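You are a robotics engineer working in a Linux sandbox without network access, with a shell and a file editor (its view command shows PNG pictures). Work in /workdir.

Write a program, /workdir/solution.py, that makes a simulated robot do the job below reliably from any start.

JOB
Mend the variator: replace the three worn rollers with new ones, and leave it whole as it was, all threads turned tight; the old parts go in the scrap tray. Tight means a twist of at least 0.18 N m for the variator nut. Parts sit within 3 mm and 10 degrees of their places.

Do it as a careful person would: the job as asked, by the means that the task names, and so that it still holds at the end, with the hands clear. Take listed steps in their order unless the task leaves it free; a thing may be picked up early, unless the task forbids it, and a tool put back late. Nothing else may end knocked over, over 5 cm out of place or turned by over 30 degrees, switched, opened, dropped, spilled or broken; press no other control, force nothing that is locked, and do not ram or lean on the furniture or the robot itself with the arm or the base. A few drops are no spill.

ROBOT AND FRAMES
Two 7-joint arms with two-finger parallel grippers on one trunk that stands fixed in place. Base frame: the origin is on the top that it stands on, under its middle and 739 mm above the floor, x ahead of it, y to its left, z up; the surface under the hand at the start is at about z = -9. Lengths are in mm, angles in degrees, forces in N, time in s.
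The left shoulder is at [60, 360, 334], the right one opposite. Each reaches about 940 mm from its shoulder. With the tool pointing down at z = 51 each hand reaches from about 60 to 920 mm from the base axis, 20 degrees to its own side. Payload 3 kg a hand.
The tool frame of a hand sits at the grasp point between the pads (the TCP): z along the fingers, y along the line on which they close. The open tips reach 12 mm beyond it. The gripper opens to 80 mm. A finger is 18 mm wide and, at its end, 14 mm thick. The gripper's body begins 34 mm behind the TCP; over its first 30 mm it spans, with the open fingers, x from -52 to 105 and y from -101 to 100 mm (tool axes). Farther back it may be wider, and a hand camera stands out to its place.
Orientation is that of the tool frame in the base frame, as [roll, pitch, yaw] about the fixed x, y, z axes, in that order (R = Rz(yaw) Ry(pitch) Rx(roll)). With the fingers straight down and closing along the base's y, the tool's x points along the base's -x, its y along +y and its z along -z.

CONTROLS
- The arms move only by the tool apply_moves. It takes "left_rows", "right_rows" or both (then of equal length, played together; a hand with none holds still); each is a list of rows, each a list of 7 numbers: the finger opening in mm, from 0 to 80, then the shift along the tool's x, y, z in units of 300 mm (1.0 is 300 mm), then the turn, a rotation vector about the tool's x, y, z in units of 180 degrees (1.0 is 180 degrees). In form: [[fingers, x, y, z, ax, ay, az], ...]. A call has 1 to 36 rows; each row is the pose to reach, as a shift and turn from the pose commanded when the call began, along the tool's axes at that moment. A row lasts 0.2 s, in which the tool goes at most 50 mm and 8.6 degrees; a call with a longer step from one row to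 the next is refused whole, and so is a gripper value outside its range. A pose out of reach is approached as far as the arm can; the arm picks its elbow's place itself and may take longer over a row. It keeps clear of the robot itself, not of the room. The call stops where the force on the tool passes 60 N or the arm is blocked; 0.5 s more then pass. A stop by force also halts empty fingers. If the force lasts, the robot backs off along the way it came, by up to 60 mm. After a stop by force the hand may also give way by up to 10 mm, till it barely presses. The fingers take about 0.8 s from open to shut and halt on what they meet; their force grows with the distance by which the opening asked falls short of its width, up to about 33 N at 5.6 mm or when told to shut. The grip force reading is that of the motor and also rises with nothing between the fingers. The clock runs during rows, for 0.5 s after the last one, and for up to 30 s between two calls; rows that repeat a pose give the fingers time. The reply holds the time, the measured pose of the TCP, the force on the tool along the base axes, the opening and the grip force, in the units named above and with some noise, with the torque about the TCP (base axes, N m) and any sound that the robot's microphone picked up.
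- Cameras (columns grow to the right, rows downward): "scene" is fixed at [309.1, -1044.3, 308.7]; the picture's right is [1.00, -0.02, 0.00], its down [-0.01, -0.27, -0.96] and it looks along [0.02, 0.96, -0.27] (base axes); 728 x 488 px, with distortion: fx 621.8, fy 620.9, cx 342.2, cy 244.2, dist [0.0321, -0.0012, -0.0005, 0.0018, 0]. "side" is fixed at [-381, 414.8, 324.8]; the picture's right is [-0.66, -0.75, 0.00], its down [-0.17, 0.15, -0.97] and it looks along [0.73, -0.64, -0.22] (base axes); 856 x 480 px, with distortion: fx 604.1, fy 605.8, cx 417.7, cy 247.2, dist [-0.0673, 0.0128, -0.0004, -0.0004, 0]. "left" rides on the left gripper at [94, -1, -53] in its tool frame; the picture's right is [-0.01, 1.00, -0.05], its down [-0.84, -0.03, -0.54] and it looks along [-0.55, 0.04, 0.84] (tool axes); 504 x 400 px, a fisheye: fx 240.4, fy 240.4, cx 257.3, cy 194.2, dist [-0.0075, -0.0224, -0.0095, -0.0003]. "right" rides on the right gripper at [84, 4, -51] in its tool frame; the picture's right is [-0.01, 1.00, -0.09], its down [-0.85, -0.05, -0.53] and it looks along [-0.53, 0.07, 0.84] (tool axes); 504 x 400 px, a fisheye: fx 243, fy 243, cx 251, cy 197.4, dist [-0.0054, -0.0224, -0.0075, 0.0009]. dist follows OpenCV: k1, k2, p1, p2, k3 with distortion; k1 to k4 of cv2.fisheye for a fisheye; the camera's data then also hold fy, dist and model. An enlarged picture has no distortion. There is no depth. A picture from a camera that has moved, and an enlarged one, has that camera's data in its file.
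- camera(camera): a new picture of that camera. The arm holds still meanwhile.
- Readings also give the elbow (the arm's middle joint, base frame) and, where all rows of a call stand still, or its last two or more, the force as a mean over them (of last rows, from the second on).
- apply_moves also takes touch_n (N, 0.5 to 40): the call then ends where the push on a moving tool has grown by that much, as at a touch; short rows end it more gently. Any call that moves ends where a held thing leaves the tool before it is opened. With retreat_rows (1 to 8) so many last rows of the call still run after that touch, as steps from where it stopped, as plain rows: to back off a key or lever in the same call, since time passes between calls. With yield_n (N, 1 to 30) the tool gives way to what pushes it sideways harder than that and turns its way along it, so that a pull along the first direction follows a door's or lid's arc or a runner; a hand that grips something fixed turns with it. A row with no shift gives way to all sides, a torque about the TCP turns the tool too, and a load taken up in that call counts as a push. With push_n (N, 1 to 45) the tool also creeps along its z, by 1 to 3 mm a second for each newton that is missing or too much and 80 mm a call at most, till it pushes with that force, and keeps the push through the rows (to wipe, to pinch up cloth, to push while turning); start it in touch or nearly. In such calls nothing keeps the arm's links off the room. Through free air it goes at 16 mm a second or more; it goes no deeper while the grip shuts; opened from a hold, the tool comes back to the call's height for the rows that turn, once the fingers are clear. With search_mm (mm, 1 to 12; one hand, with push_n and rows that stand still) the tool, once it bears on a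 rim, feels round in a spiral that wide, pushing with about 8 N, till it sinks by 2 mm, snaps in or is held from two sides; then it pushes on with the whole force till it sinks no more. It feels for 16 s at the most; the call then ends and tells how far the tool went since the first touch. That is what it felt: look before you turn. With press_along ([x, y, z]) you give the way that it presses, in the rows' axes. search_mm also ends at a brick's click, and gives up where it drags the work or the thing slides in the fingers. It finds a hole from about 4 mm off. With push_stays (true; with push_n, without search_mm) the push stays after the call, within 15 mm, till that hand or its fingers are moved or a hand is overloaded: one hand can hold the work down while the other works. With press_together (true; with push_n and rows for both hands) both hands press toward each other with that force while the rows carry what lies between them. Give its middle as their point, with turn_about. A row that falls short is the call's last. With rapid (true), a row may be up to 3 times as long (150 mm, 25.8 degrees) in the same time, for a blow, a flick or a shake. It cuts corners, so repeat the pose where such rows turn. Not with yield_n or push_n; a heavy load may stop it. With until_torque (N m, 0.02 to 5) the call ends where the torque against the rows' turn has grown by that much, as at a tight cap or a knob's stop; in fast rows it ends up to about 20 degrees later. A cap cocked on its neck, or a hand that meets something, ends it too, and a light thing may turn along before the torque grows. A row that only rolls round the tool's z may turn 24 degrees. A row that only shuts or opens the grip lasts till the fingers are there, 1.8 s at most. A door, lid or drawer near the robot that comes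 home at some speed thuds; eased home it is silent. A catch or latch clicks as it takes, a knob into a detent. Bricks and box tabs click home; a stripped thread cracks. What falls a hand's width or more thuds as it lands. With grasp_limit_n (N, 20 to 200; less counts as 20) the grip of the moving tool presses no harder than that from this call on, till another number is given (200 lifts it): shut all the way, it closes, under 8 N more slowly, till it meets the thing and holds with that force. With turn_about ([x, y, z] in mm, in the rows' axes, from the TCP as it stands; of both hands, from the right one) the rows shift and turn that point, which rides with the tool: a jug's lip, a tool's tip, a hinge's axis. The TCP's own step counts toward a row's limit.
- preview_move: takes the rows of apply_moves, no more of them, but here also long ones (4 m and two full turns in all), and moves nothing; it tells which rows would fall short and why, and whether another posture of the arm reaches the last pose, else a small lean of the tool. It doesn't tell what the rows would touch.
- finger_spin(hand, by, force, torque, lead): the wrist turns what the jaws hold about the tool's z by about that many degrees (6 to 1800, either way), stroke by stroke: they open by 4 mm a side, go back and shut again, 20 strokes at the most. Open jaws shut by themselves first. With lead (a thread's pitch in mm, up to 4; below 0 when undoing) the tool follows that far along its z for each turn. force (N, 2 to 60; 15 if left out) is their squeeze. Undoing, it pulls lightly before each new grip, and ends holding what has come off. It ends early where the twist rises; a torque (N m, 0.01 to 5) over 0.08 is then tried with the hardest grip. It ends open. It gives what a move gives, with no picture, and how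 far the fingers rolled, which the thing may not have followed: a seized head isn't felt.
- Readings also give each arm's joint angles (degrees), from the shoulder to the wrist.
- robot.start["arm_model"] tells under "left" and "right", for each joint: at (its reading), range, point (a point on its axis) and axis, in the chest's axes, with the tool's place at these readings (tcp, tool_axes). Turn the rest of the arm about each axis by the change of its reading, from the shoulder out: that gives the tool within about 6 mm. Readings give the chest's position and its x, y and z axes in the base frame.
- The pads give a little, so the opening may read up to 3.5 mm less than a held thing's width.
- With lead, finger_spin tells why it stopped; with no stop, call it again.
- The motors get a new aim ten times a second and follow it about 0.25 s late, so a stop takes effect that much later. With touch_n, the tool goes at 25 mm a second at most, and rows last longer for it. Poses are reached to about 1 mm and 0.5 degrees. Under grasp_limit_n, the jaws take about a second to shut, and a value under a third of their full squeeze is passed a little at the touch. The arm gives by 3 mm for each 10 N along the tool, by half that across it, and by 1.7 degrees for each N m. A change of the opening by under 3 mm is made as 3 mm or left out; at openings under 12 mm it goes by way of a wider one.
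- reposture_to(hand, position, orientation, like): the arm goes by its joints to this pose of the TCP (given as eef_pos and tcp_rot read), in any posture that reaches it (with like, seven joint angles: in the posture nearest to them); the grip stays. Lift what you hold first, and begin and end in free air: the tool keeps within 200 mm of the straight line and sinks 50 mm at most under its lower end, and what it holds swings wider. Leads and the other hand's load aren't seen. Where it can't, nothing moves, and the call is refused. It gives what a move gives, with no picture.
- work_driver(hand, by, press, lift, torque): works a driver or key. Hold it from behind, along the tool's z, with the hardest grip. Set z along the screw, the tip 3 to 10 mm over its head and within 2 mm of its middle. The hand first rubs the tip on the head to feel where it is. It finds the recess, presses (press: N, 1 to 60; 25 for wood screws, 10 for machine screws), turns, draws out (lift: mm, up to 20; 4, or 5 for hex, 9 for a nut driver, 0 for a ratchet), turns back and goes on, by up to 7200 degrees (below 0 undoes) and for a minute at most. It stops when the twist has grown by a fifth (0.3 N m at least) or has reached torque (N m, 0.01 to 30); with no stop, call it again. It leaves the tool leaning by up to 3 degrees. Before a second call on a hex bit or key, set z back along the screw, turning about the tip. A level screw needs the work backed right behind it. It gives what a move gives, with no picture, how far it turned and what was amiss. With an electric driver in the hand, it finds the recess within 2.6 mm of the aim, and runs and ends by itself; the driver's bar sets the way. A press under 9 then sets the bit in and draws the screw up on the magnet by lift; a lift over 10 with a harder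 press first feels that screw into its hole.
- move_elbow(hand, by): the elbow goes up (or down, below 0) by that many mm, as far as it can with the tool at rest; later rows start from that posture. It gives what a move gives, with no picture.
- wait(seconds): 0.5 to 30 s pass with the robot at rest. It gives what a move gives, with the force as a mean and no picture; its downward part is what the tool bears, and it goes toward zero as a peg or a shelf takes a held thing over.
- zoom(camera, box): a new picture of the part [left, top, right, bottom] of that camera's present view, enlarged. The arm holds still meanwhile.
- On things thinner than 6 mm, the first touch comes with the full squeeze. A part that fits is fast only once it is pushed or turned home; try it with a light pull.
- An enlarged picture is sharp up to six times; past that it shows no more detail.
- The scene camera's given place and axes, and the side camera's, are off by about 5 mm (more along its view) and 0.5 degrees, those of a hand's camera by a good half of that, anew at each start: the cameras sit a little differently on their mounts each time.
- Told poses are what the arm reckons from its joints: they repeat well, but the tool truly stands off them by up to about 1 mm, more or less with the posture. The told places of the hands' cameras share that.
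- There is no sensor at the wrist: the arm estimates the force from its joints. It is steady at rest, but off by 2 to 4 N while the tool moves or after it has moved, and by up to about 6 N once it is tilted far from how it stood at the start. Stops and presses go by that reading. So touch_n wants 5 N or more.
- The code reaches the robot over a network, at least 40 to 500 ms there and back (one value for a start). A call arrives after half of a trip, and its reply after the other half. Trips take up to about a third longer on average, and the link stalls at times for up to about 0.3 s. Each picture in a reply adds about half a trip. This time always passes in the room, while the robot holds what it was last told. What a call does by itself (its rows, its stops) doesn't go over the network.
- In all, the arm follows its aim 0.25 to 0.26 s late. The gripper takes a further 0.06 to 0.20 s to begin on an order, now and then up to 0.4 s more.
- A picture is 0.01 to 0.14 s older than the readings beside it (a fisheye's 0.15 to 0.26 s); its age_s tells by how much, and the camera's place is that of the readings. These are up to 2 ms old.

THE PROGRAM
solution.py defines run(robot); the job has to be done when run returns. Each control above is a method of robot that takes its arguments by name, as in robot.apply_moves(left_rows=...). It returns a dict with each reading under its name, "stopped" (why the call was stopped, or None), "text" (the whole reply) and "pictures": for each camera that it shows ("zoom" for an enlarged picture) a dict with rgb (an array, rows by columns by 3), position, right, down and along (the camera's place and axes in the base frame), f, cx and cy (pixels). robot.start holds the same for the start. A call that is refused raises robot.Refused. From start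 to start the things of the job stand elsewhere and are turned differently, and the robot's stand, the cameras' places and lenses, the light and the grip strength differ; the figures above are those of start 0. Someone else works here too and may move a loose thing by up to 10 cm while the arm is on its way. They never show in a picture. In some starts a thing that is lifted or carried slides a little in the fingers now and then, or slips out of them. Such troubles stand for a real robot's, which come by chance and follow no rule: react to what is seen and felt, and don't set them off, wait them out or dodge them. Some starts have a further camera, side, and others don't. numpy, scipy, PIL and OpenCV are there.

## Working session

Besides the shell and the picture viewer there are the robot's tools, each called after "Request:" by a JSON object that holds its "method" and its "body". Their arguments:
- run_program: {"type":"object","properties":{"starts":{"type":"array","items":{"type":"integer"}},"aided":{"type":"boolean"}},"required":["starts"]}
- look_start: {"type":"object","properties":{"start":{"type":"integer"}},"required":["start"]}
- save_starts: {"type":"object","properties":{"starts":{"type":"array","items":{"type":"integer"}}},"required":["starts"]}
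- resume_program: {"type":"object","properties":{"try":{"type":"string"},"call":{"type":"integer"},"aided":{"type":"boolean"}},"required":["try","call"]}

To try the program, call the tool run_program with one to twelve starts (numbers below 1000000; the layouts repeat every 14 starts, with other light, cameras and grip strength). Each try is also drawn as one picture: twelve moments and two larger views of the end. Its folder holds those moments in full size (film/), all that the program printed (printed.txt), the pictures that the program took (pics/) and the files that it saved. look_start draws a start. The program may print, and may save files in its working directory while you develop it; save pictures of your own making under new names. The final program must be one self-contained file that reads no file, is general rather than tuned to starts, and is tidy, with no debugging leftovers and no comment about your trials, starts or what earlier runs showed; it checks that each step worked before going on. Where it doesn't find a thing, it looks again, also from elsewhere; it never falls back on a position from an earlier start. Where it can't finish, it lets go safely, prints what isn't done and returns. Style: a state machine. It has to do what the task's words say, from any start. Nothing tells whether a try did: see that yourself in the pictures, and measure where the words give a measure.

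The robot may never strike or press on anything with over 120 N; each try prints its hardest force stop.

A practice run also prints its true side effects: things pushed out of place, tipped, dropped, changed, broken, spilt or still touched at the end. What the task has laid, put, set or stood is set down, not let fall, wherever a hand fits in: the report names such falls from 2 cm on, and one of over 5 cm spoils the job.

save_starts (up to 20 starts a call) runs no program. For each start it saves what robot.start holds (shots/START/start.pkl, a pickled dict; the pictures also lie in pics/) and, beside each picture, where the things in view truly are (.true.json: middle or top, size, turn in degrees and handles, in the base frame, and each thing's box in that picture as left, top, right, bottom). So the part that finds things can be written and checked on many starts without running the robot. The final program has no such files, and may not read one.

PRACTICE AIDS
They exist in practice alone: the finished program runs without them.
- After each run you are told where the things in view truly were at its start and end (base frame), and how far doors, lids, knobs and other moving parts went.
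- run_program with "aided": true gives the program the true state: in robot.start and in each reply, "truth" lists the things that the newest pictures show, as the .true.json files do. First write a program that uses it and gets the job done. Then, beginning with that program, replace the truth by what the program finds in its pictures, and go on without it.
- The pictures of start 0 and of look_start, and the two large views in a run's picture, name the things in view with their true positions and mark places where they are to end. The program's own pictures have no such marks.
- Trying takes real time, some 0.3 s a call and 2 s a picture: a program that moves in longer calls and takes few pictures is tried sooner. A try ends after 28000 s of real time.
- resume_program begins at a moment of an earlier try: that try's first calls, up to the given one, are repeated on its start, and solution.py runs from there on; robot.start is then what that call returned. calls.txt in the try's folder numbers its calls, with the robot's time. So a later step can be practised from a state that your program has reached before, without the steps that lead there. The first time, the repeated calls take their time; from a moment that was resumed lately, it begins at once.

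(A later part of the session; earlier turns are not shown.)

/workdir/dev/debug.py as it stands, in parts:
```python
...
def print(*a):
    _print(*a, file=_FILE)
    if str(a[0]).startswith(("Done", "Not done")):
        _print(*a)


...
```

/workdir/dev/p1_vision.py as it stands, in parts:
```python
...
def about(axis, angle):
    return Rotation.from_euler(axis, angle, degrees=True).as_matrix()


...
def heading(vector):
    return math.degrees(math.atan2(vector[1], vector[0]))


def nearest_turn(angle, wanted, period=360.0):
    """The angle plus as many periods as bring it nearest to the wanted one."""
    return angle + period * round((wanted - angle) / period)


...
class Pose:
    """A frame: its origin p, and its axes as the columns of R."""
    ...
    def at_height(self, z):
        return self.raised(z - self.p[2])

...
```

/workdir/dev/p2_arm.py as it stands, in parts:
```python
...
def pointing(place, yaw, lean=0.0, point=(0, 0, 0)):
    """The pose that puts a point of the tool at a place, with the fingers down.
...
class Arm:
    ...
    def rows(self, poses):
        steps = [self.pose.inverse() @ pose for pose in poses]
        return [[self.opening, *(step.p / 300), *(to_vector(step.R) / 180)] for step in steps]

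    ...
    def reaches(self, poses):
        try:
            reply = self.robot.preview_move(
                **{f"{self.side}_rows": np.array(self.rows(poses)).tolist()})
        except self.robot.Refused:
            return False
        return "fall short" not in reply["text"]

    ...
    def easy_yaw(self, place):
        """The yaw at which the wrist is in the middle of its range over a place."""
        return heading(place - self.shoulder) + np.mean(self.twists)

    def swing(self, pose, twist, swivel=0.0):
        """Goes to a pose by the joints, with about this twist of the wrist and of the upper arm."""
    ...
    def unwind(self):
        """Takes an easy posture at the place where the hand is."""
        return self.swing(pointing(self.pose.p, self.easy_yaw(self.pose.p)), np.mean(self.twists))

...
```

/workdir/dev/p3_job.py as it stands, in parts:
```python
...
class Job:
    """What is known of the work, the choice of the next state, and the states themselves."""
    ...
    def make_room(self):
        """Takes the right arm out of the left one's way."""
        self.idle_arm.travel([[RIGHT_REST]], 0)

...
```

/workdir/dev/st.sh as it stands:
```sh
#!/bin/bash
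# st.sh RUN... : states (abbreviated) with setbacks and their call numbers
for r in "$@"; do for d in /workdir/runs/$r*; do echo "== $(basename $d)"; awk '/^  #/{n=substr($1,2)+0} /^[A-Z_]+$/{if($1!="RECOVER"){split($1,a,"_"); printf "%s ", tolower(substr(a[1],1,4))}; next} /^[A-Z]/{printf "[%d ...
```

View /tmp/m.jpg

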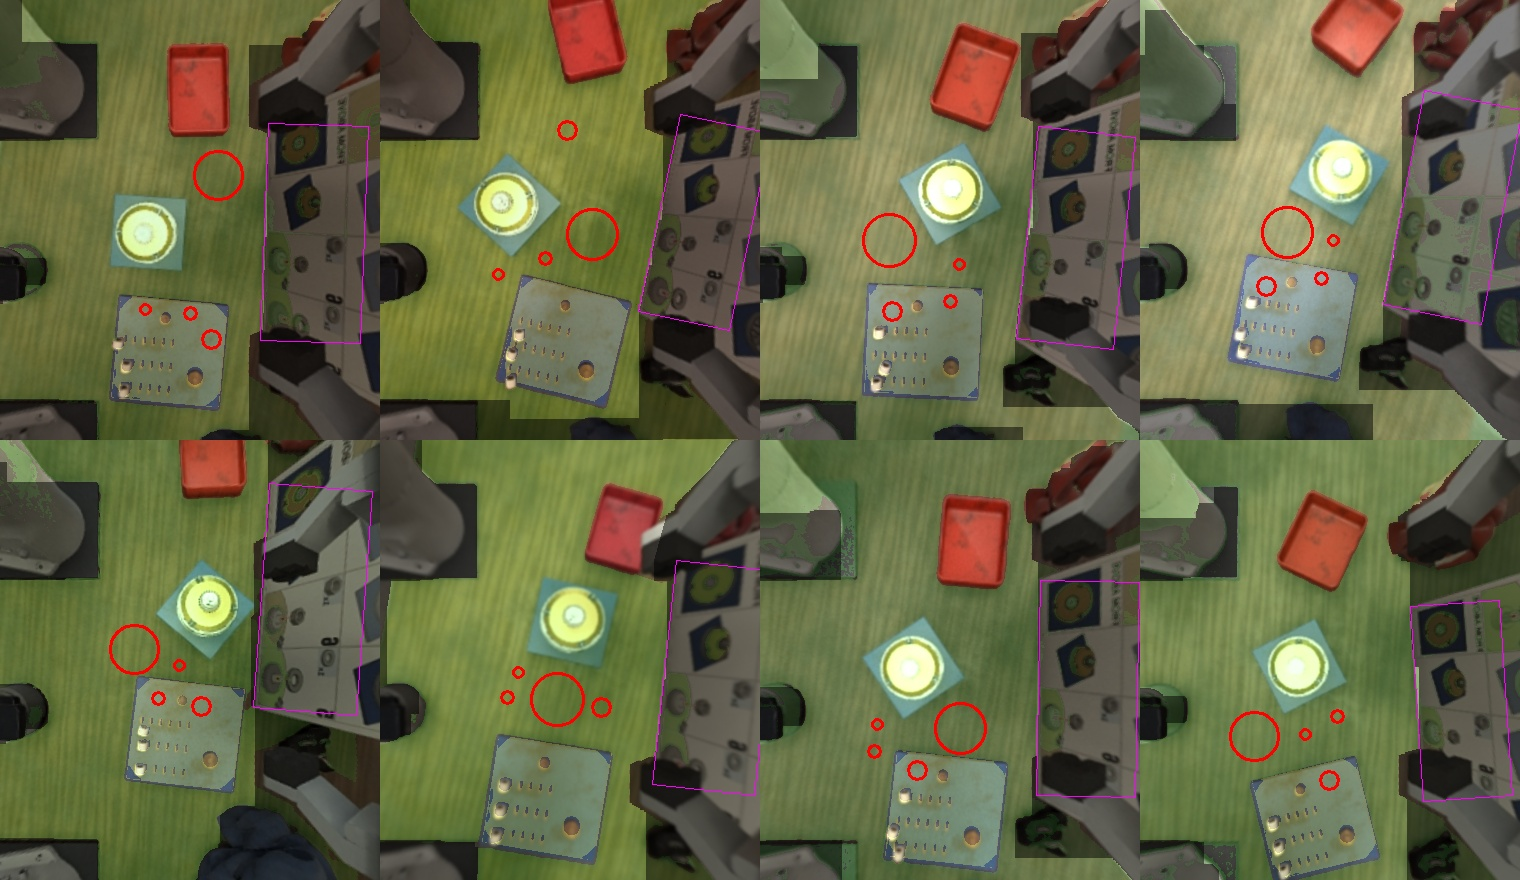

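Request:
{"method": "run_program", "body": {"starts": [0,1,3,4,7,8,9,10,13], "aided": true}}

```text
start 0: the program ran to its end; ended at 886 s after 570 calls; force stops 0; side effects: none; picture: runs/024_start0/film.png
truly, at the start (base frame, mm): variator pulley middle [221.0, -129.0, 37.0], turned -48.0 degrees; cream roller middle [242.0, -152.0, 35.0], turned -48.0 degrees; cream roller middle [243.0, 121.0, 9.0], turned -177.0 degrees; cream roller middle [227.0, 211.0, 9.0], turned -3.0 degrees; cream roller middle [228.0, 159.0, 9.0], turned -160.0 degrees; ramp plate middle [221.0, -129.0, 50.0], turned -48.0 degrees; starter gear middle [221.0, -129.0, 63.0], turned -48.0 degrees; thick washer middle [221.0, -129.0, 69.0], turned -48.0 degrees; variator nut middle [221.0, -129.0, 76.0], turned -48.0 degrees; worn roller middle [211.0, -159.0, 35.0], turned -108.0 degrees; scrap tray top [370.0, -458.0, -6.0], turned -103.0 degrees; red towel middle [646.0, -456.0, 11.0], its own corners [[659.0, -456.0, -8.0], [536.0, -414.0, -6.0], [621.0, -529.0, -5.0], [717.0, -460.0, -9.0]], 20% lying open; variator leaflet middle [610.0, -95.0, 118.0], turned -78.0 degrees; scrap tray middle [370.0, -458.0, 7.0], turned -103.0 degrees; black rag middle [530.0, 188.0, 8.0], its own corners [[580.0, 234.0, 3.0], [536.0, 219.0, -9.0], [564.0, 198.0, 15.0], [577.0, 185.0, -9.0]], 23% lying open; blue roller board middle [329.0, 138.0, 0.0], turned -76.0 degrees
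truly, at the end (base frame, mm): variator pulley middle [225.0, -127.0, 37.0], turned -48.0 degrees; cream roller middle [247.0, -151.0, 35.0], turned -48.0 degrees; cream roller middle [256.0, -120.0, 35.0], turned -168.0 degrees; cream roller middle [234.0, -97.0, 35.0], turned 72.0 degrees; cream roller middle [215.0, -158.0, 35.0], turned -108.0 degrees; cream roller middle [194.0, -134.0, 35.0], turned -168.0 degrees; cream roller middle [204.0, -104.0, 35.0], turned -48.0 degrees; ramp plate middle [225.0, -127.0, 50.0], turned -48.0 degrees; starter gear middle [225.0, -127.0, 63.0], turned -48.0 degrees; thick washer middle [225.0, -127.0, 69.0], turned -49.0 degrees; variator nut middle [225.0, -127.0, 76.0], turned 71.0 degrees; worn roller middle [350.0, -463.0, 4.0], turned 111.0 degrees; worn roller middle [393.0, -468.0, 4.0], turned 110.0 degrees; worn roller middle [380.0, -425.0, 4.0], turned 111.0 degrees; scrap tray top [370.0, -459.0, -6.0], turned -103.0 degrees; variator leaflet middle [610.0, -95.0, 118.0], turned -78.0 degrees
Done: the variator is mended.

start 1: the program ran to its end; ended at 289 s after 174 calls; force stops 0; side effects: va ramp is still touched; picture: runs/024_start1/film.png
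truly, at the start (base frame, mm): variator pulley middle [376.0, -170.0, 39.0], turned -26.0 degrees; cream roller middle [191.0, 128.0, 11.0], turned -161.0 degrees; cream roller middle [196.0, 174.0, 11.0], turned -170.0 degrees; cream roller middle [208.0, 76.0, 11.0], turned -162.0 degrees; ramp plate middle [376.0, -170.0, 51.0], turned -26.0 degrees; starter gear middle [376.0, -170.0, 64.0], turned -26.0 degrees; thick washer middle [376.0, -170.0, 70.0], turned -26.0 degrees; variator nut middle [376.0, -170.0, 77.0], turned -26.0 degrees; worn roller middle [348.0, -156.0, 37.0], turned 154.0 degrees; scrap tray top [379.0, -419.0, -2.0], turned -98.0 degrees; variator leaflet middle [591.0, -102.0, 136.0], turned -80.0 degrees; scrap tray middle [379.0, -419.0, 12.0], turned -98.0 degrees; black rag middle [485.0, 193.0, 11.0], its own corners [[533.0, 243.0, 6.0], [490.0, 225.0, -6.0], [519.0, 206.0, 18.0], [533.0, 193.0, -6.0]], 23% lying open; red towel middle [636.0, -443.0, 14.0], its own corners [[649.0, -442.0, -5.0], [524.0, -407.0, -3.0], [615.0, -517.0, -2.0], [708.0, -443.0, -5.0]], 20% lying open; blue roller board middle [278.0, 119.0, 3.0], turned -72.0 degrees
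truly, at the end (base frame, mm): variator pulley middle [376.0, -170.0, 39.0], turned -26.0 degrees; cream roller middle [404.0, -184.0, 37.0], turned -26.0 degrees; cream roller middle [191.0, 128.0, 11.0], turned -161.0 degrees; cream roller middle [374.0, -139.0, 37.0], turned 94.0 degrees; cream roller middle [196.0, 174.0, 11.0], turned -170.0 degrees; cream roller middle [209.0, 76.0, 11.0], turned -162.0 degrees; cream roller middle [378.0, -200.0, 37.0], turned -86.0 degrees; ramp plate middle [300.0, 119.0, 180.0], turned 20.0 degrees; starter gear middle [172.0, -94.0, -2.0], turned 68.0 degrees; thick washer middle [336.0, 52.0, 5.0], turned 20.0 degrees; variator nut middle [336.0, -33.0, -2.0], turned -100.0 degrees; worn roller middle [348.0, -156.0, 37.0], turned 154.0 degrees; worn roller middle [402.0, -152.0, 37.0], turned 34.0 degrees; worn roller middle [350.0, -187.0, 37.0], turned -146.0 degrees; scrap tray top [379.0, -419.0, -2.0], turned -98.0 degrees; blue roller board middle [278.0, 119.0, 3.0], turned -72.0 degrees
Not done: the worn rollers are not all in the scrap tray; the new rollers are not all in their seats; not back on the shaft: plate, gear, washer, nut; the nut is not tightened.

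start 3: the program ran to its end; ended at 1141 s after 686 calls; force stops 0; side effects: none; picture: runs/024_start3/film.png
truly, at the start (base frame, mm): variator pulley middle [310.0, -182.0, 44.0], turned -120.0 degrees; cream roller middle [217.0, 185.0, 15.0], turned -162.0 degrees; cream roller middle [201.0, 215.0, 15.0], turned -177.0 degrees; cream roller middle [293.0, -153.0, 42.0], turned 120.0 degrees; cream roller middle [205.0, 116.0, 15.0], turned -177.0 degrees; ramp plate middle [310.0, -182.0, 57.0], turned -120.0 degrees; starter gear middle [310.0, -182.0, 70.0], turned -120.0 degrees; thick washer middle [310.0, -182.0, 77.0], turned -120.0 degrees; variator nut middle [310.0, -182.0, 84.0], turned -120.0 degrees; scrap tray top [384.0, -371.0, 1.0], turned -70.0 degrees; variator leaflet middle [592.0, -64.0, 131.0], turned -84.0 degrees; red towel middle [618.0, -441.0, 17.0], its own corners [[632.0, -440.0, -3.0], [508.0, -400.0, 0.0], [594.0, -514.0, 1.0], [690.0, -444.0, -3.0]], 20% lying open; scrap tray middle [384.0, -371.0, 15.0], turned -70.0 degrees; black rag middle [498.0, 202.0, 13.0], its own corners [[549.0, 250.0, 9.0], [504.0, 234.0, -3.0], [532.0, 213.0, 20.0], [546.0, 200.0, -3.0]], 23% lying open; blue roller board middle [288.0, 139.0, 6.0], turned -87.0 degrees
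truly, at the end (base frame, mm): variator pulley middle [315.0, -180.0, 44.0], turned -120.0 degrees; cream roller middle [299.0, -209.0, 42.0], turned -120.0 degrees; cream roller middle [332.0, -153.0, 42.0], turned -120.0 degrees; cream roller middle [348.0, -180.0, 42.0], turned 0.0 degrees; cream roller middle [283.0, -180.0, 42.0], turned 0.0 degrees; cream roller middle [299.0, -152.0, 42.0], turned 120.0 degrees; cream roller middle [332.0, -208.0, 42.0], turned 120.0 degrees; ramp plate middle [315.0, -180.0, 57.0], turned -120.0 degrees; starter gear middle [316.0, -180.0, 70.0], turned -121.0 degrees; thick washer middle [315.0, -181.0, 77.0], turned -129.0 degrees; variator nut middle [315.0, -180.0, 84.0], turned -105.0 degrees; worn roller middle [375.0, -343.0, 11.0], turned 114.0 degrees; worn roller middle [388.0, -382.0, 11.0], turned 114.0 degrees; worn roller middle [382.0, -420.0, 11.0], turned 114.0 degrees; scrap tray top [384.0, -373.0, 1.0], turned -70.0 degrees; scrap tray middle [384.0, -373.0, 15.0], turned -70.0 degrees
Done: the variator is mended.

start 4: the program ran to its end; ended at 913 s after 571 calls; force stops 0; side effects: none; picture: runs/024_start4/film.png
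truly, at the start (base frame, mm): variator pulley middle [358.0, -187.0, 39.0], turned -60.0 degrees; cream roller middle [374.0, -215.0, 37.0], turned -60.0 degrees; cream roller middle [168.0, 120.0, 11.0], turned -170.0 degrees; cream roller middle [172.0, 155.0, 11.0], turned -170.0 degrees; cream roller middle [189.0, 59.0, 11.0], turned -170.0 degrees; ramp plate middle [358.0, -187.0, 52.0], turned -60.0 degrees; starter gear middle [358.0, -187.0, 64.0], turned -60.0 degrees; thick washer middle [358.0, -187.0, 71.0], turned -60.0 degrees; variator nut middle [358.0, -187.0, 81.0], turned -147.0 degrees; scrap tray top [390.0, -472.0, -4.0], turned -53.0 degrees; variator leaflet middle [586.0, -125.0, 130.0], turned -79.0 degrees; scrap tray middle [390.0, -472.0, 10.0], turned -53.0 degrees; red towel middle [621.0, -460.0, 13.0], its own corners [[634.0, -459.0, -7.0], [508.0, -428.0, -4.0], [603.0, -535.0, -4.0], [693.0, -457.0, -7.0]], 20% lying open; black rag middle [450.0, 172.0, 9.0], its own corners [[497.0, 223.0, 5.0], [453.0, 204.0, -7.0], [483.0, 185.0, 16.0], [498.0, 173.0, -7.0]], 23% lying open
truly, at the end (base frame, mm): variator pulley middle [358.0, -187.0, 39.0], turned -60.0 degrees; cream roller middle [374.0, -215.0, 37.0], turned -60.0 degrees; cream roller middle [390.0, -188.0, 37.0], turned 0.0 degrees; cream roller middle [342.0, -160.0, 37.0], turned 120.0 degrees; cream roller middle [327.0, -188.0, 37.0], turned 0.0 degrees; cream roller middle [374.0, -160.0, 37.0], turned -121.0 degrees; cream roller middle [342.0, -215.0, 37.0], turned -120.0 degrees; ramp plate middle [358.0, -188.0, 52.0], turned -60.0 degrees; starter gear middle [358.0, -187.0, 64.0], turned -61.0 degrees; thick washer middle [358.0, -188.0, 71.0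], turned -67.0 degrees; variator nut middle [358.0, -187.0, 78.0], turned 97.0 degrees; worn roller middle [348.0, -461.0, 6.0], turned 112.0 degrees; worn roller middle [387.0, -437.0, 6.0], turned 112.0 degrees; worn roller middle [409.0, -466.0, 6.0], turned 111.0 degrees; scrap tray top [391.0, -474.0, -4.0], turned -53.0 degrees; variator leaflet middle [586.0, -125.0, 130.0], turned -79.0 degrees
Done: the variator is mended.

start 7: the program ran to its end; ended at 66 s after 60 calls; force stops 0; side effects: none; picture: runs/024_start7/film.png
truly, at the start (base frame, mm): variator pulley middle [217.0, -245.0, 40.0], turned -72.0 degrees; cream roller middle [200.0, 210.0, 13.0], turned -175.0 degrees; cream roller middle [210.0, 148.0, 13.0], turned 177.0 degrees; cream roller middle [208.0, 117.0, 13.0], turned -174.0 degrees; ramp plate middle [217.0, -245.0, 52.0], turned -72.0 degrees; starter gear middle [217.0, -245.0, 65.0], turned -72.0 degrees; thick washer middle [217.0, -245.0, 71.0], turned -72.0 degrees; variator nut middle [217.0, -245.0, 78.0], turned -72.0 degrees; scrap tray top [404.0, -445.0, -1.0], turned -87.0 degrees; variator leaflet middle [606.0, -99.0, 136.0], turned -85.0 degrees; scrap tray middle [404.0, -445.0, 13.0], turned -87.0 degrees; black rag middle [510.0, 200.0, 12.0], its own corners [[558.0, 250.0, 7.0], [515.0, 232.0, -4.0], [544.0, 213.0, 19.0], [558.0, 200.0, -4.0]], 23% lying open; red towel middle [666.0, -436.0, 15.0], its own corners [[679.0, -435.0, -4.0], [553.0, -401.0, -2.0], [645.0, -510.0, -1.0], [737.0, -435.0, -4.0]], 20% lying open; blue roller board middle [286.0, 143.0, 4.0], turned -85.0 degrees
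truly, at the end (base frame, mm): variator pulley middle [217.0, -245.0, 40.0], turned -72.0 degrees; cream roller middle [200.0, 210.0, 13.0], turned -175.0 degrees; cream roller middle [210.0, 148.0, 13.0], turned 177.0 degrees; cream roller middle [208.0, 117.0, 13.0], turned -174.0 degrees; ramp plate middle [217.0, -245.0, 52.0], turned -72.0 degrees; starter gear middle [217.0, -245.0, 65.0], turned -72.0 degrees; thick washer middle [217.0, -245.0, 71.0], turned -72.0 degrees; variator nut middle [217.0, -245.0, 78.0], turned -72.0 degrees; scrap tray top [404.0, -445.0, -1.0], turned -87.0 degrees; variator leaflet middle [606.0, -99.0, 136.0], turned -85.0 degrees; scrap tray middle [404.0, -445.0, 13.0], turned -87.0 degrees; blue roller board middle [286.0, 143.0, 4.0], turned -85.0 degrees
Not done: the worn rollers are not all in the scrap tray; the new rollers are not all in their seats; the nut is not tightened.

start 8: the program ran to its end; ended at 134 s after 68 calls; force stops 0; side effects: none; picture: runs/024_start8/film.png
truly, at the start (base frame, mm): variator pulley middle [326.0, -196.0, 43.0], turned -60.0 degrees; cream roller middle [167.0, 126.0, 16.0], turned -175.0 degrees; cream roller middle [180.0, 178.0, 16.0], turned -174.0 degrees; cream roller middle [168.0, 95.0, 16.0], turned -162.0 degrees; ramp plate middle [326.0, -196.0, 56.0], turned -60.0 degrees; starter gear middle [326.0, -196.0, 68.0], turned -60.0 degrees; thick washer middle [326.0, -196.0, 74.0], turned -60.0 degrees; variator nut middle [326.0, -196.0, 81.0], turned -60.0 degrees; scrap tray top [292.0, -402.0, 3.0], turned -108.0 degrees; variator leaflet middle [580.0, -157.0, 139.0], turned -83.0 degrees; black rag middle [498.0, 155.0,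 16.0], its own corners [[551.0, 199.0, 11.0], [505.0, 186.0, -1.0], [532.0, 164.0, 23.0], [545.0, 149.0, -1.0]], 23% lying open; red towel middle [580.0, -494.0, 19.0], its own corners [[593.0, -495.0, 0.0], [472.0, -447.0, 2.0], [551.0, -566.0, 3.0], [651.0, -502.0, 0.0]], 20% lying open; scrap tray middle [292.0, -402.0, 18.0], turned -108.0 degrees
truly, at the end (base frame, mm): variator pulley middle [331.0, -185.0, 43.0], turned -60.0 degrees; cream roller middle [167.0, 126.0, 16.0], turned -175.0 degrees; cream roller middle [180.0, 178.0, 16.0], turned -174.0 degrees; cream roller middle [168.0, 95.0, 16.0], turned -162.0 degrees; ramp plate middle [331.0, -185.0, 56.0], turned -60.0 degrees; starter gear middle [331.0, -185.0, 68.0], turned -60.0 degrees; thick washer middle [331.0, -185.0, 74.0], turned -60.0 degrees; variator nut middle [331.0, -185.0, 81.0], turned -60.0 degrees; scrap tray top [292.0, -402.0, 3.0], turned -108.0 degrees; variator leaflet middle [580.0, -157.0, 139.0], turned -83.0 degrees; scrap tray middle [292.0, -402.0, 18.0], turned -108.0 degrees; blue roller board middle [266.0, 112.0, 8.0], turned -84.0 degrees; black rag middle [498.0, 155.0, 16.0], its own corners [[551.0, 199.0, 11.0], [505.0, 186.0, -1.0], [532.0, 164.0, 23.0], [545.0, 149.0, -1.0]], 23% lying open
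Not done: the worn rollers are not all in the scrap tray; the new rollers are not all in their seats; the nut is not tightened.

start 9: the program ran to its end; ended at 833 s after 575 calls; force stops 0; side effects: none; picture: runs/024_start9/film.png
truly, at the start (base frame, mm): variator pulley middle [188.0, -124.0, 39.0], turned -43.0 degrees; cream roller middle [247.0, 219.0, 12.0], turned -171.0 degrees; cream roller middle [195.0, -93.0, 38.0], turned 77.0 degrees; cream roller middle [239.0, 267.0, 12.0], turned -171.0 degrees; cream roller middle [254.0, 172.0, 12.0], turned -171.0 degrees; ramp plate middle [188.0, -124.0, 53.0], turned -43.0 degrees; starter gear middle [188.0, -124.0, 65.0], turned -43.0 degrees; thick washer middle [188.0, -124.0, 72.0], turned -43.0 degrees; variator nut middle [188.0, -124.0, 79.0], turned 46.0 degrees; worn roller middle [219.0, -115.0, 38.0], turned 17.0 degrees; scrap tray top [337.0, -337.0, -3.0], turned -99.0 degrees; red towel middle [583.0, -423.0, 14.0], its own corners [[596.0, -424.0, -6.0], [477.0, -370.0, -3.0], [551.0, -493.0, -3.0], [653.0, -434.0, -6.0]], 20% lying open; variator leaflet middle [632.0, -96.0, 129.0], turned -87.0 degrees; scrap tray middle [337.0, -337.0, 10.0], turned -99.0 degrees; black rag middle [531.0, 229.0, 10.0], its own corners [[586.0, 271.0, 6.0], [540.0, 260.0, -6.0], [566.0, 237.0, 17.0], [578.0, 222.0, -6.0]], 23% lying open; blue roller board middle [332.0, 204.0, 3.0], turned -81.0 degrees
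truly, at the end (base frame, mm): variator pulley middle [189.0, -121.0, 39.0], turned -42.0 degrees; cream roller middle [213.0, -143.0, 38.0], turned -42.0 degrees; cream roller middle [166.0, -100.0, 38.0], turned -43.0 degrees; cream roller middle [196.0, -90.0, 38.0], turned 77.0 degrees; cream roller middle [183.0, -152.0, 38.0], turned 78.0 degrees; cream roller middle [159.0, -131.0, 38.0], turned -162.0 degrees; cream roller middle [220.0, -112.0, 38.0], turned -162.0 degrees; ramp plate middle [189.0, -121.0, 53.0], turned -43.0 degrees; starter gear middle [189.0, -121.0, 65.0], turned -43.0 degrees; thick washer middle [190.0, -121.0, 72.0], turned -46.0 degrees; variator nut middle [189.0, -121.0, 79.0], turned -10.0 degrees; worn roller middle [332.0, -381.0, 7.0], turned 111.0 degrees; worn roller middle [336.0, -342.0, 7.0], turned 112.0 degrees; worn roller middle [341.0, -300.0, 7.0], turned 112.0 degrees; scrap tray top [337.0, -337.0, -3.0], turned -99.0 degrees; scrap tray middle [337.0, -337.0, 10.0], turned -99.0 degrees
Done: the variator is mended.

start 10: the program ran to its end; ended at 874 s after 561 calls; force stops 0; side effects: none; picture: runs/024_start10/film.png
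truly, at the start (base frame, mm): variator pulley middle [354.0, -174.0, 42.0], turned -92.0 degrees; cream roller middle [148.0, 78.0, 16.0], turned -168.0 degrees; cream roller middle [113.0, 121.0, 16.0], turned -155.0 degrees; cream roller middle [161.0, 33.0, 16.0], turned -164.0 degrees; ramp plate middle [354.0, -174.0, 55.0], turned -92.0 degrees; starter gear middle [354.0, -174.0, 67.0], turned -92.0 degrees; thick washer middle [354.0, -174.0, 74.0], turned -92.0 degrees; variator nut middle [354.0, -174.0, 84.0], turned -149.0 degrees; scrap tray top [390.0, -431.0, 2.0], turned -55.0 degrees; variator leaflet middle [624.0, -130.0, 135.0], turned -75.0 degrees; black rag middle [467.0, 138.0, 15.0], its own corners [[513.0, 189.0, 10.0], [470.0, 171.0, -2.0], [500.0, 152.0, 22.0], [515.0, 139.0, -2.0]], 23% lying open; scrap tray middle [390.0, -431.0, 17.0], turned -55.0 degrees; red towel middle [639.0, -493.0, 18.0], its own corners [[653.0, -491.0, -1.0], [526.0, -461.0, 1.0], [621.0, -567.0, 2.0], [711.0, -490.0, -1.0]], 20% lying open; blue roller board middle [232.0, 73.0, 7.0], turned -74.0 degrees; blue work t-shirt middle [344.0, 350.0, 42.0], its own corners (two of the hem, then the upper outer ends) [[314.0, 439.0, 1.0], [364.0, 345.0, -1.0], [200.0, 397.0, 10.0], [385.0, 431.0, -1.0]], the middle of its top edge [340.0, 235.0, 3.0], 12% lying open
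truly, at the end (base frame, mm): variator pulley middle [354.0, -174.0, 42.0], turned -92.0 degrees; cream roller middle [353.0, -205.0, 41.0], turned -92.0 degrees; cream roller middle [355.0, -143.0, 41.0], turned -92.0 degrees; cream roller middle [381.0, -159.0, 41.0], turned 28.0 degrees; cream roller middle [327.0, -188.0, 41.0], turned -151.0 degrees; cream roller middle [328.0, -158.0, 41.0], turned 148.0 degrees; cream roller middle [380.0, -190.0, 41.0], turned 148.0 degrees; ramp plate middle [354.0, -174.0, 55.0], turned -93.0 degrees; starter gear middle [354.0, -174.0, 67.0], turned -93.0 degrees; thick washer middle [354.0, -174.0, 74.0], turned -94.0 degrees; variator nut middle [354.0, -174.0, 81.0], turned -10.0 degrees; worn roller middle [412.0, -429.0, 12.0], turned 113.0 degrees; worn roller middle [369.0, -401.0, 12.0], turned 113.0 degrees; worn roller middle [377.0, -454.0, 12.0], turned 113.0 degrees; scrap tray top [391.0, -433.0, 2.0], turned -55.0 degrees; variator leaflet middle [624.0, -130.0, 135.0], turned -75.0 degrees
Done: the variator is mended.

start 13: the program ran to its end; ended at 1007 s after 629 calls; force stops 0; side effects: none; picture: runs/024_start13/film.png
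truly, at the start (base frame, mm): variator pulley middle [368.0, -235.0, 42.0], turned -79.0 degrees; cream roller middle [212.0, 188.0, 15.0], turned -154.0 degrees; cream roller middle [243.0, 132.0, 15.0], turned -161.0 degrees; cream roller middle [213.0, 221.0, 15.0], turned -161.0 degrees; ramp plate middle [368.0, -235.0, 55.0], turned -79.0 degrees; starter gear middle [368.0, -235.0, 67.0], turned -79.0 degrees; thick washer middle [368.0, -235.0, 74.0], turned -79.0 degrees; variator nut middle [368.0, -235.0, 82.0], turned -123.0 degrees; scrap tray top [405.0, -405.0, 1.0], turned -87.0 degrees; variator leaflet middle [639.0, -66.0, 123.0], turned -74.0 degrees; scrap tray middle [405.0, -405.0, 14.0], turned -87.0 degrees; red towel middle [645.0, -427.0, 18.0], its own corners [[658.0, -426.0, -2.0], [532.0, -391.0, 1.0], [624.0, -501.0, 1.0], [716.0, -427.0, -2.0]], 20% lying open; black rag middle [492.0, 210.0, 14.0], its own corners [[541.0, 259.0, 10.0], [497.0, 241.0, -2.0], [526.0, 222.0, 21.0], [540.0, 209.0, -2.0]], 23% lying open
truly, at the end (base frame, mm): variator pulley middle [376.0, -219.0, 42.0], turned -77.0 degrees; cream roller middle [346.0, -210.0, 41.0], turned -18.0 degrees; cream roller middle [399.0, -199.0, 41.0], turned -137.0 degrees; cream roller middle [353.0, -240.0, 41.0], turned 43.0 degrees; ramp plate middle [376.0, -220.0, 55.0], turned -78.0 degrees; starter gear middle [376.0, -220.0, 67.0], turned -80.0 degrees; thick washer middle [376.0, -219.0, 74.0], turned -63.0 degrees; variator nut middle [376.0, -219.0, 80.0], turned -121.0 degrees; worn roller middle [386.0, -424.0, 11.0], turned 115.0 degrees; worn roller middle [412.0, -402.0, 10.0], turned 125.0 degrees; worn roller middle [404.0, -363.0, 11.0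], turned 115.0 degrees; scrap tray top [405.0, -406.0, 1.0], turned -87.0 degrees; variator leaflet middle [639.0, -66.0, 123.0], turned -74.0 degrees; scrap tray middle [405.0, -406.0, 14.0], turned -87.0 degrees; blue roller board middle [312.0, 175.0, 7.0], turned -71.0 degrees; red towel middle [645.0, -427.0, 18.0], its own corners [[658.0, -426.0, -2.0], [532.0, -391.0, 1.0], [624.0, -501.0, 1.0], [716.0, -427.0, -2.0]], 20% lying open
Done: the variator is mended.
```

```bash
cd /workdir; dev/st.sh 024; cat dev/lf.sh; dev/lf.sh 024_start7 1 60 200 | head -70
```

```text
== 024_start0
make surv slid meas surv undo lay take lay take lay take lay insp 3X 3S 3P N slid [570 Done: variator is mended.] 
== 024_start1
make surv meas surv undo lay take lay take lay take lay [159 LAY_DOWN: left arm does not reach [-220.  244.   53.]] lay [161 LAY_DOWN: there is no free place for plate] lay [163 LAY_DOWN: there is no free place for plate] lay [165 LAY_DOWN: there is no free place for plate] lay [167 LAY_DOWN: there is no free place for plate] lay [169 LAY_DOWN: there is no free place for plate] [171 LEAVE: there is no free place for plate] [173 LEAVE: there is no free place for plate] [174 Not done: worn rollers are not all in scrap tray; new rollers are not all in their seats; not back on shaft: plate, gear, washer, nut; nut is not tightened.] 
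== 024_start10
make surv meas surv undo lay take lay take lay take lay insp 3X 3S 3P N [561 Done: variator is mended.] 
== 024_start13
make surv slid meas surv undo lay take lay take lay take lay insp 3X hunt fetc seat insp fetc lay fetc seat insp fetc seat insp fetc put fetc put [417 PUT_ON: gear does not go into its place] put fetc [453 FETCH: washer is not where it was] hunt fetc put N [629 Done: variator is mended.] 
== 024_start3
make surv slid meas surv undo lay take lay take lay take lay insp 3X hunt fetc seat insp fetc [287 FETCH: left arm was held up] fetc lay fetc seat insp fetc seat insp 3P N [582 TIGHTEN: nut is not tight yet] run tigh slid [686 Done: variator is mended.] 
== 024_start4
make surv meas surv undo lay take lay take lay take lay insp 3X hunt fetc seat insp fetc lay fetc seat insp fetc seat insp 3P N [571 Done: variator is mended.] 
== 024_start7
make surv slid [15 SLIDE_NEAR: left arm does not reach [ 223. -244.  130.]] slid [25 SLIDE_NEAR: left arm does not reach [ 223. -244.  130.]] slid [35 SLIDE_NEAR: left arm does not reach [ 223. -244.  130.]] slid [45 SLIDE_NEAR: left arm does not reach [ 223. -244.  130.]] slid [55 SLIDE_NEAR: left arm does not reach [ 223. -244.  130.]] [60 Not done: worn rollers are not all in scrap tray; new rollers are not all in their seats; nut is not tightened.] 
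== 024_start8
make surv slid [16 SLIDE_NEAR: fingers missed variator] slid [27 SLIDE_NEAR: fingers missed variator] slid [39 SLIDE_NEAR: fingers missed variator] slid [50 SLIDE_NEAR: fingers missed variator] slid [62 SLIDE_NEAR: fingers missed variator] [68 Not done: worn rollers are not all in scrap tray; new rollers are not all in their seats; nut is not tightened.] 
== 024_start9
make surv slid meas surv undo lay take lay take lay take lay insp 3X 3S 3P N slid [575 Done: variator is mended.] 
#!/bin/bash
# lf.sh RUN FROM TO : full log between two call numbers
awk -v a=$2 -v b=$3 '/^  #/{n=substr($1,2)+0} n>=a && n<=b' /workdir/runs/$1/log.txt | sed -E "s/ \([0-9.]+s\)//; s/ +/ /g; s/\[ /[/g; s/J\[[^]]*\]//; s/\{'touch_n': 7.0\}/T/; s/stopped in row ([0-9]+) \(left hand\): the force on the tool changed.*/STOP\1/; s/ l apply/ a/; s/ t[0-9.]+ / /; s/sight_//; s/score //" | cut -c1-${4:-170}
 #2 r apply16 [499.9 -670.2 549.9] y-35.0 l0.1 w79.9 F[-1.4 1.6 -0.3] Mz-0.08  
SURVEY
 #4 a10 [366.8 -85.8 380. ] y0.1 l32.8 w79.9 F[1. 2. 0.9] Mz0.0  
 #6 v1 m0 find_blue<survey 0.86 at [218.6 -251.1 -27.4] off [2.6 2.8 -3.4] yaw -71.5 tilt 0.4
 #7 v2 m1 find_blue<survey 0.98 at [290.1 153.2 -25.1] off [1.3 -1.2 -1.1] yaw -84.7 tilt 0.4
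 #5 v0 m2 tray<survey 0.98 at [408. -441.1 -2. ] off [-5.6 23.3 22. ] yaw 92.6 tilt 0.9
SLIDE_NEAR
 #8 preview: row 5 (row 5: the arm would meet the robot's body; short by 47.0 mm and 0.0 degrees; no clear
 #9 a3 [366.9 -85.7 380. ] y0.1 l32.8 w79.9 F[1. 2.1 1. ] Mz0.01  
 #10 l repos0 [299.5 -160. 189.6] y-41.7 l0.0 w79.9 F[0.8 -0.2 0.5] Mz0.13  
 #11 preview: row 3 (row 3: the arm would meet the robot's body; short by 46.0 mm and 0.0 degrees; no clear
 #12 l repos0 [299.8 -160. 189.6] y-41.6 l0.1 w79.9 F[-0.2 0.4 -1.7] Mz0.04  
 #13 preview: row 3 (row 3: the arm would meet the robot's body; short by 45.0 mm and 0.0 degrees; no clear
 #14 l repos0 [299.9 -159.8 190. ] y-41.5 l0.2 w79.9 F[-0.1 -0.7 0.3] Mz0.02  
 #15 preview: row 3 (row 3: the arm would meet the robot's body; short by 46.0 mm and 0.0 degrees; no clear
SLIDE_NEAR: the left arm does not reach [223. -244. 130.]
RECOVER
 #16 a2 [299.8 -159.8 190. ] y-41.6 l0.2 w79.9 F[-0.2 -0.8 0.3] Mz0.02  
 #17 a2 [299.8 -159.8 190. ] y-41.6 l0.2 w79.9 F[-0.2 -0.9 0.4] Mz0.01  
SLIDE_NEAR
 #18 preview: row 5 (row 5: the arm would meet the robot's body; short by 46.0 mm and 0.0 degrees; no clear
 #19 a3 [299.8 -159.8 190. ] y-41.6 l0.2 w79.9 F[0. -0.7 0.4] Mz0.01  
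 #20 l repos0 [300.2 -159.7 190. ] y-41.6 l0.0 w79.9 F[-0.7 -0.6 1.5] Mz0.02  
 #21 preview: row 3 (row 3: the arm would meet the robot's body; short by 47.0 mm and 0.0 degrees; no clear
 #22 l repos0 [299.8 -160. 190.3] y-41.6 l0.0 w79.9 F[-0.6 0.3 -0.2] Mz0.13  
 #23 preview: row 3 (row 3: the arm would meet the robot's body; short by 46.0 mm and 0.0 degrees; no clear
 #24 l repos0 [300.2 -159.9 189.9] y-41.6 l0.1 w79.9 F[-0.7 -0.3 -0.3] Mz0.04  
 #25 preview: row 3 (row 3: the arm would meet the robot's body; short by 46.0 mm and 0.0 degrees; no clear
SLIDE_NEAR: the left arm does not reach [223. -244. 130.]
RECOVER
 #26 a2 [300.2 -159.9 190. ] y-41.6 l0.1 w79.9 F[-0.8 -0.2 -0.4] Mz0.04  
 #27 a2 [300.2 -159.9 190. ] y-41.6 l0.1 w79.9 F[-0.7 -0.3 -0.4] Mz0.03  
SLIDE_NEAR
 #28 preview: row 5 (row 5: the arm would meet the robot's body; short by 47.0 mm and 0.0 degrees; no clear
 #29 a3 [300.2 -159.9 190. ] y-41.6 l0.1 w79.9 F[-0.8 -0.3 -0.3] Mz0.04  
 #30 l repos0 [300.2 -160.1 190.5] y-41.7 l-0.1 w79.9 F[-0.7 0.8 -0.4] Mz0.02  
 #31 preview: row 3 (row 3: the arm would meet the robot's body; short by 46.0 mm and 0.0 degrees; no clear
 #32 l repos0 [299.5 -160. 190.6] y-41.6 l-0.1 w79.9 F[-1.2 0.7 -0.9] Mz0.06  
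 #33 preview: row 3 (row 3: the arm would meet the robot's body; short by 46.0 mm and 0.0 degrees; no clear
 #34 l repos0 [300.4 -160. 190.3] y-41.6 l-0.1 w79.9 F[-1.1 0.1 -1. ] Mz0.0  
 #35 preview: row 3 (row 3: the arm would meet the robot's body; short by 47.0 mm and 0.0 degrees; no clear
SLIDE_NEAR: the left arm does not reach [223. -244. 130.]
RECOVER
 #36 a2 [300.2 -160.1 190.2] y-41.7 l-0.1 w79.9 F[-1. 0.2 -1. ] Mz0.0  
 #37 a2 [300.2 -160.1 190.2] y-41.7 l-0.1 w79.9 F[-1. 0.1 -1.1] Mz0.0  
SLIDE_NEAR
 #38 preview: row 5 (row 5: the arm would meet the robot's body; short by 46.0 mm and 0.0 degrees; no clear
 #39 a3 [300.2 -160.1 190.2] y-41.7 l-0.1 w79.9 F[-1.2 0.1 -0.9] Mz0.0  
 #40 l repos0 [299.7 -160.1 190.3] y-41.7 l0.1 w79.9 F[-0.7 -1.2 0.5] Mz-0.04  
 #41 preview: row 3 (row 3: the arm would meet the robot's body; short by 46.0 mm and 0.0 degrees; no clear
 #42 l repos0 [300.1 -160.5 190.2] y-41.7 l0.1 w79.9 F[0. 0.6 -0.2] Mz0.02  
 #43 preview: row 3 (row 3: the arm would meet the robot's body; short by 46.0 mm and 0.0 degrees; no clear
 #44 l repos0 [300.2 -160.1 189.9] y-41.7 l-0.1 w79.9 F[0.2 0. 0. ] Mz0.12  
 #45 preview: row 3 (row 3: the arm would meet the robot's body; short by 46.0 mm and 0.0 degrees; no clear
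SLIDE_NEAR: the left arm does not reach [223. -244. 130.]
RECOVER
 #46 a2 [300.1 -160.1 189.7] y-41.7 l0.0 w79.9 F[0.2 0.2 0. ] Mz0.12  
 #47 a2 [300.1 -160.1 189.7] y-41.7 l0.0 w79.9 F[0.3 0.1 0.1] Mz0.11  
SLIDE_NEAR
 #48 preview: row 5 (row 5: the arm would meet the robot's body; short by 46.0 mm and 0.0 degrees; no clear
 #49 a3 [300.1 -160.1 189.7] y-41.7 l0.0 w79.9 F[0.2 0.2 0.2] Mz0.12  
 #50 l repos0 [299.5 -159.8 190.3] y-41.8 l0.1 w79.9 F[0.2 0. -0.1] Mz0.05  
 #51 preview: row 3 (row 3: the arm would meet the robot's body; short by 45.0 mm and 0.0 degrees; no clear
 #52 l repos0 [300.1 -159.6 189.4] y-41.6 l0.1 w79.9 F[-0.1 -0.3 0.3] Mz0.04  
 #53 preview: row 3 (row 3: the arm would meet the robot's body; short by 46.0 mm and 0.0 degrees; no clear
 #54 l repos0 [300. -160. 189.4] y-41.7 l-0.1 w79.9 F[0.5 -0.2 0.3] Mz0.02  
 #55 preview: row 3 (row 3: the arm would meet the robot's body; short by 46.0 mm and 0.0 degrees; no clear
SLIDE_NEAR: the left arm does not reach [223. -244. 130.]
 #56 a2 [299.8 -160. 189.4] y-41.7 l0.0 w79.9 F[0.5 -0.3 0.2] Mz0.02  
 #57 a2 [299.8 -160. 189.3] y-41.7 l0.0 w79.9 F[0.3 -0.2 0.1] Mz0.02  
```

```bash
cd /workdir && head -c 2500 runs/011_start7/printed.txt; echo; dev/lf.sh 024_start8 5 28 170; python3 dev/bench_pic.py 024_start1 024_start10 024_start13 024_start9
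```

```text
SETBACK the left arm does not reach [ 220. -248.  220.]
Traceback (most recent call last):
  File "solution.py", line 794, in run
    _run(_Spy(robot))
    ~~~~^^^^^^^^^^^^^
  File "solution.py", line 699, in run
    L.move(pointing(V.p, facing(L.pose)).at_height(top + 22))
    ~~~~~~^^^^^^^^^^^^^^^^^^^^^^^^^^^^^^^^^^^^^^^^^^^^^^^^^^^
  File "solution.py", line 572, in move
    self.follow([goal], step)
    ~~~~~~~~~~~^^^^^^^^^^^^^^
  File "solution.py", line 569, in follow
    raise Setback(f"the {self.side} arm was held up")
<run_path>.Setback: the left arm was held up

 #6 v1 m0 find_blue<survey 0.86 at [324.7 -198.7 -26.8] off [-0.5 3.2 -2.8] yaw -59.9 tilt 0.2
 #7 v2 m1 find_blue<survey 0.90 at [261.6 124.4 -22.5] off [1.4 -1.4 1.5] yaw -84.4 tilt 0.3
 #5 v0 m2 tray<survey 0.96 at [287. -413.4 -19.8] off [0.8 6.8 4.2] yaw 72.4 tilt 0.5
SLIDE_NEAR
 #9 a15 [323.7 -193.1 129.3] y-30.1 l0.2 w80.0 F[-0.7 0.2 1.4] Mz-0.13  
 #10 v3 m3 variator<visit_shaft 0.77 at [330.9 -195.4 -10.5] off [3.3 0.4 1.8] yaw -59.9 tilt 0.6
 #11 a2 [323.8 -193. 129.3] y-30.1 l0.2 w61.0 F[-0.8 0.2 1.4] Mz-0.12  
 #12 a2 [329. -194.3 118.3] y-29.6 l0.0 w61.0 F[-0.4 -0.4 1.6] Mz-0.11  
 #13 a36 [328.5 -194. 66.6] y-30.1 l-0.1 w61.0 F[-1.1 0.7 4. ] Mz0.05  T 
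 #14 a7 [328.2 -193.9 66.6] y-30.1 l0.0 w61.0 F[-1.4 0.1 1.7] Mz0.03  T STOP4
 #15 a2 [328.5 -193.8 69.7] y-30.1 l0.0 w61.0 F[-1.2 1.2 -0.7] Mz-0.01  
 #16 a2 [328. -194.3 69.9] y-30.2 l-0.1 w35.9 F[-3.2 0.2 1.9] Mz-0.09  
SLIDE_NEAR: the fingers missed the variator
RECOVER
 #17 a2 [328. -194.3 69.9] y-30.2 l-0.1 w35.9 F[-3.3 0.1 2. ] Mz-0.11  
 #18 a2 [328.2 -194.1 69.3] y-30.2 l-0.1 w42.9 F[-1.2 0.7 0.1] Mz-0.06  
 #19 a12 [328.2 -194.1 129.8] y-30.2 l0.0 w42.9 F[0. -1. -0.5] Mz-0.33  
SLIDE_NEAR
 #21 a5 [328.2 -194.1 129.8] y-29.7 l-0.1 w42.9 F[0.2 -0.9 -0.3] Mz-0.28  
 #22 v4 m4 variator<visit_shaft 0.75 at [332.6 -193.7 -11. ] off [1.1 2.1 1.3] yaw -60.0 tilt 0.2
 #23 a2 [328.2 -194.1 129.8] y-29.7 l-0.1 w60.9 F[0.3 -1. -0.5] Mz-0.28  
 #24 a2 [330.5 -191.6 119.4] y-30.2 l0.4 w60.9 F[-0.3 0.2 1.4] Mz-0.06  
 #25 a36 [330.7 -192.6 66.7] y-30.2 l0.0 w60.9 F[-0.9 0.1 2.7] Mz0.02  T STOP36
 #26 a2 [330.6 -192.6 69.1] y-30.2 l0.0 w60.9 F[-0.9 0.1 0.4] Mz-0.13  
 #27 a2 [330.1 -193.1 69.4] y-30.2 l-0.1 w35.9 F[-1.9 -0.8 1. ] Mz-0.21  
SLIDE_NEAR: the fingers missed the variator
RECOVER
 #28 a2 [330.1 -193.1 69.4] y-30.2 l-0.1 w35.9 F[-2.1 -1.1 1. ] Mz-0.2  
```

View /tmp/m.jpg

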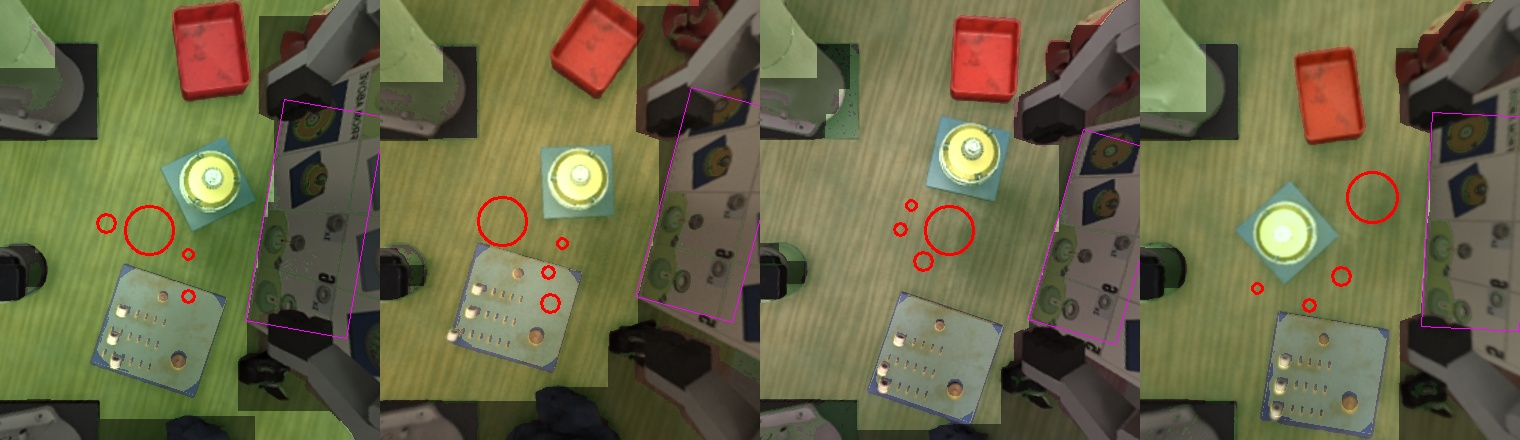

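```bash
cd /workdir && cat dev/exp.sh && cat > dev/x_reach7.py <<'EOF'


def run(robot):
    job = Job(robot); job.make_room(); arm = job.arm
    V = [t for t in robot.start["truth"] if t["name"] == "variator pulley"][0]["centre"]
    print(V, arm.twists, arm.easy_yaw(np.array(V)))
    for yaw in range(-220, 101, 30):
        stage = pointing((300, -160, 200), yaw)
        tw = nearest_turn(yaw - heading(np.array(V) - arm.shoulder), np.mean(arm.twists))
        if not (arm.swing(stage, tw) or arm.unwind() and arm.swing(stage, tw)):
            print(yaw, "no stage"); continue
        out = []
        for toward, lean in ((0, 0), (36, 8), (36, 15), (36, 25)):
            R = about("z", toward) @ about("y", lean) @ about("z", -toward)
            g = pointing((V[0], V[1], 70), yaw); g = Pose(g.p, R @ g.R)
            poses = [Pose(stage.p, g.R), g.at_height(130), g]
            t = robot.preview_move(left_rows=np.array(arm.rows(poses)).tolist())["text"]
            out.append("ok" if "fall short" not in t else t.split("fall short: ")[1].split(";")[0][:60].replace("the arm would meet the robot's", "") + t.split("short by")[1][:6])
        print(yaw, np.round(arm.joints), out)
EOF
dev/exp.sh dev/x_reach7.py
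```

```text
#!/bin/bash
# exp.sh FILE : debug build whose run() is the experiment in FILE
cd /workdir; cat dev/p1_vision.py dev/p2_arm.py dev/p3_job.py $1 dev/debug.py > solution.py
```

Request:
{"method": "run_program", "body": {"starts": [7], "aided": true}}

```text
start 7: the program ran to its end; ended at 40 s after 57 calls; force stops 0; side effects: none; picture: runs/025_start7/film.png
truly, at the start (base frame, mm): variator pulley middle [217.0, -245.0, 40.0], turned -72.0 degrees; cream roller middle [200.0, 210.0, 13.0], turned -175.0 degrees; cream roller middle [210.0, 148.0, 13.0], turned 177.0 degrees; cream roller middle [208.0, 117.0, 13.0], turned -174.0 degrees; ramp plate middle [217.0, -245.0, 52.0], turned -72.0 degrees; starter gear middle [217.0, -245.0, 65.0], turned -72.0 degrees; thick washer middle [217.0, -245.0, 71.0], turned -72.0 degrees; variator nut middle [217.0, -245.0, 78.0], turned -72.0 degrees; scrap tray top [404.0, -445.0, -1.0], turned -87.0 degrees; variator leaflet middle [606.0, -99.0, 136.0], turned -85.0 degrees; scrap tray middle [404.0, -445.0, 13.0], turned -87.0 degrees; black rag middle [510.0, 200.0, 12.0], its own corners [[558.0, 250.0, 7.0], [515.0, 232.0, -4.0], [544.0, 213.0, 19.0], [558.0, 200.0, -4.0]], 23% lying open; red towel middle [666.0, -436.0, 15.0], its own corners [[679.0, -435.0, -4.0], [553.0, -401.0, -2.0], [645.0, -510.0, -1.0], [737.0, -435.0, -4.0]], 20% lying open; blue roller board middle [286.0, 143.0, 4.0], turned -85.0 degrees
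truly, at the end (base frame, mm): variator pulley middle [217.0, -245.0, 40.0], turned -72.0 degrees; cream roller middle [200.0, 210.0, 13.0], turned -175.0 degrees; cream roller middle [210.0, 148.0, 13.0], turned 177.0 degrees; cream roller middle [208.0, 117.0, 13.0], turned -174.0 degrees; ramp plate middle [217.0, -245.0, 52.0], turned -72.0 degrees; starter gear middle [217.0, -245.0, 65.0], turned -72.0 degrees; thick washer middle [217.0, -245.0, 71.0], turned -72.0 degrees; variator nut middle [217.0, -245.0, 78.0], turned -72.0 degrees; scrap tray top [404.0, -445.0, -1.0], turned -87.0 degrees; variator leaflet middle [606.0, -99.0, 136.0], turned -85.0 degrees; scrap tray middle [404.0, -445.0, 13.0], turned -87.0 degrees; blue roller board middle [286.0, 143.0, 4.0], turned -85.0 degrees
```

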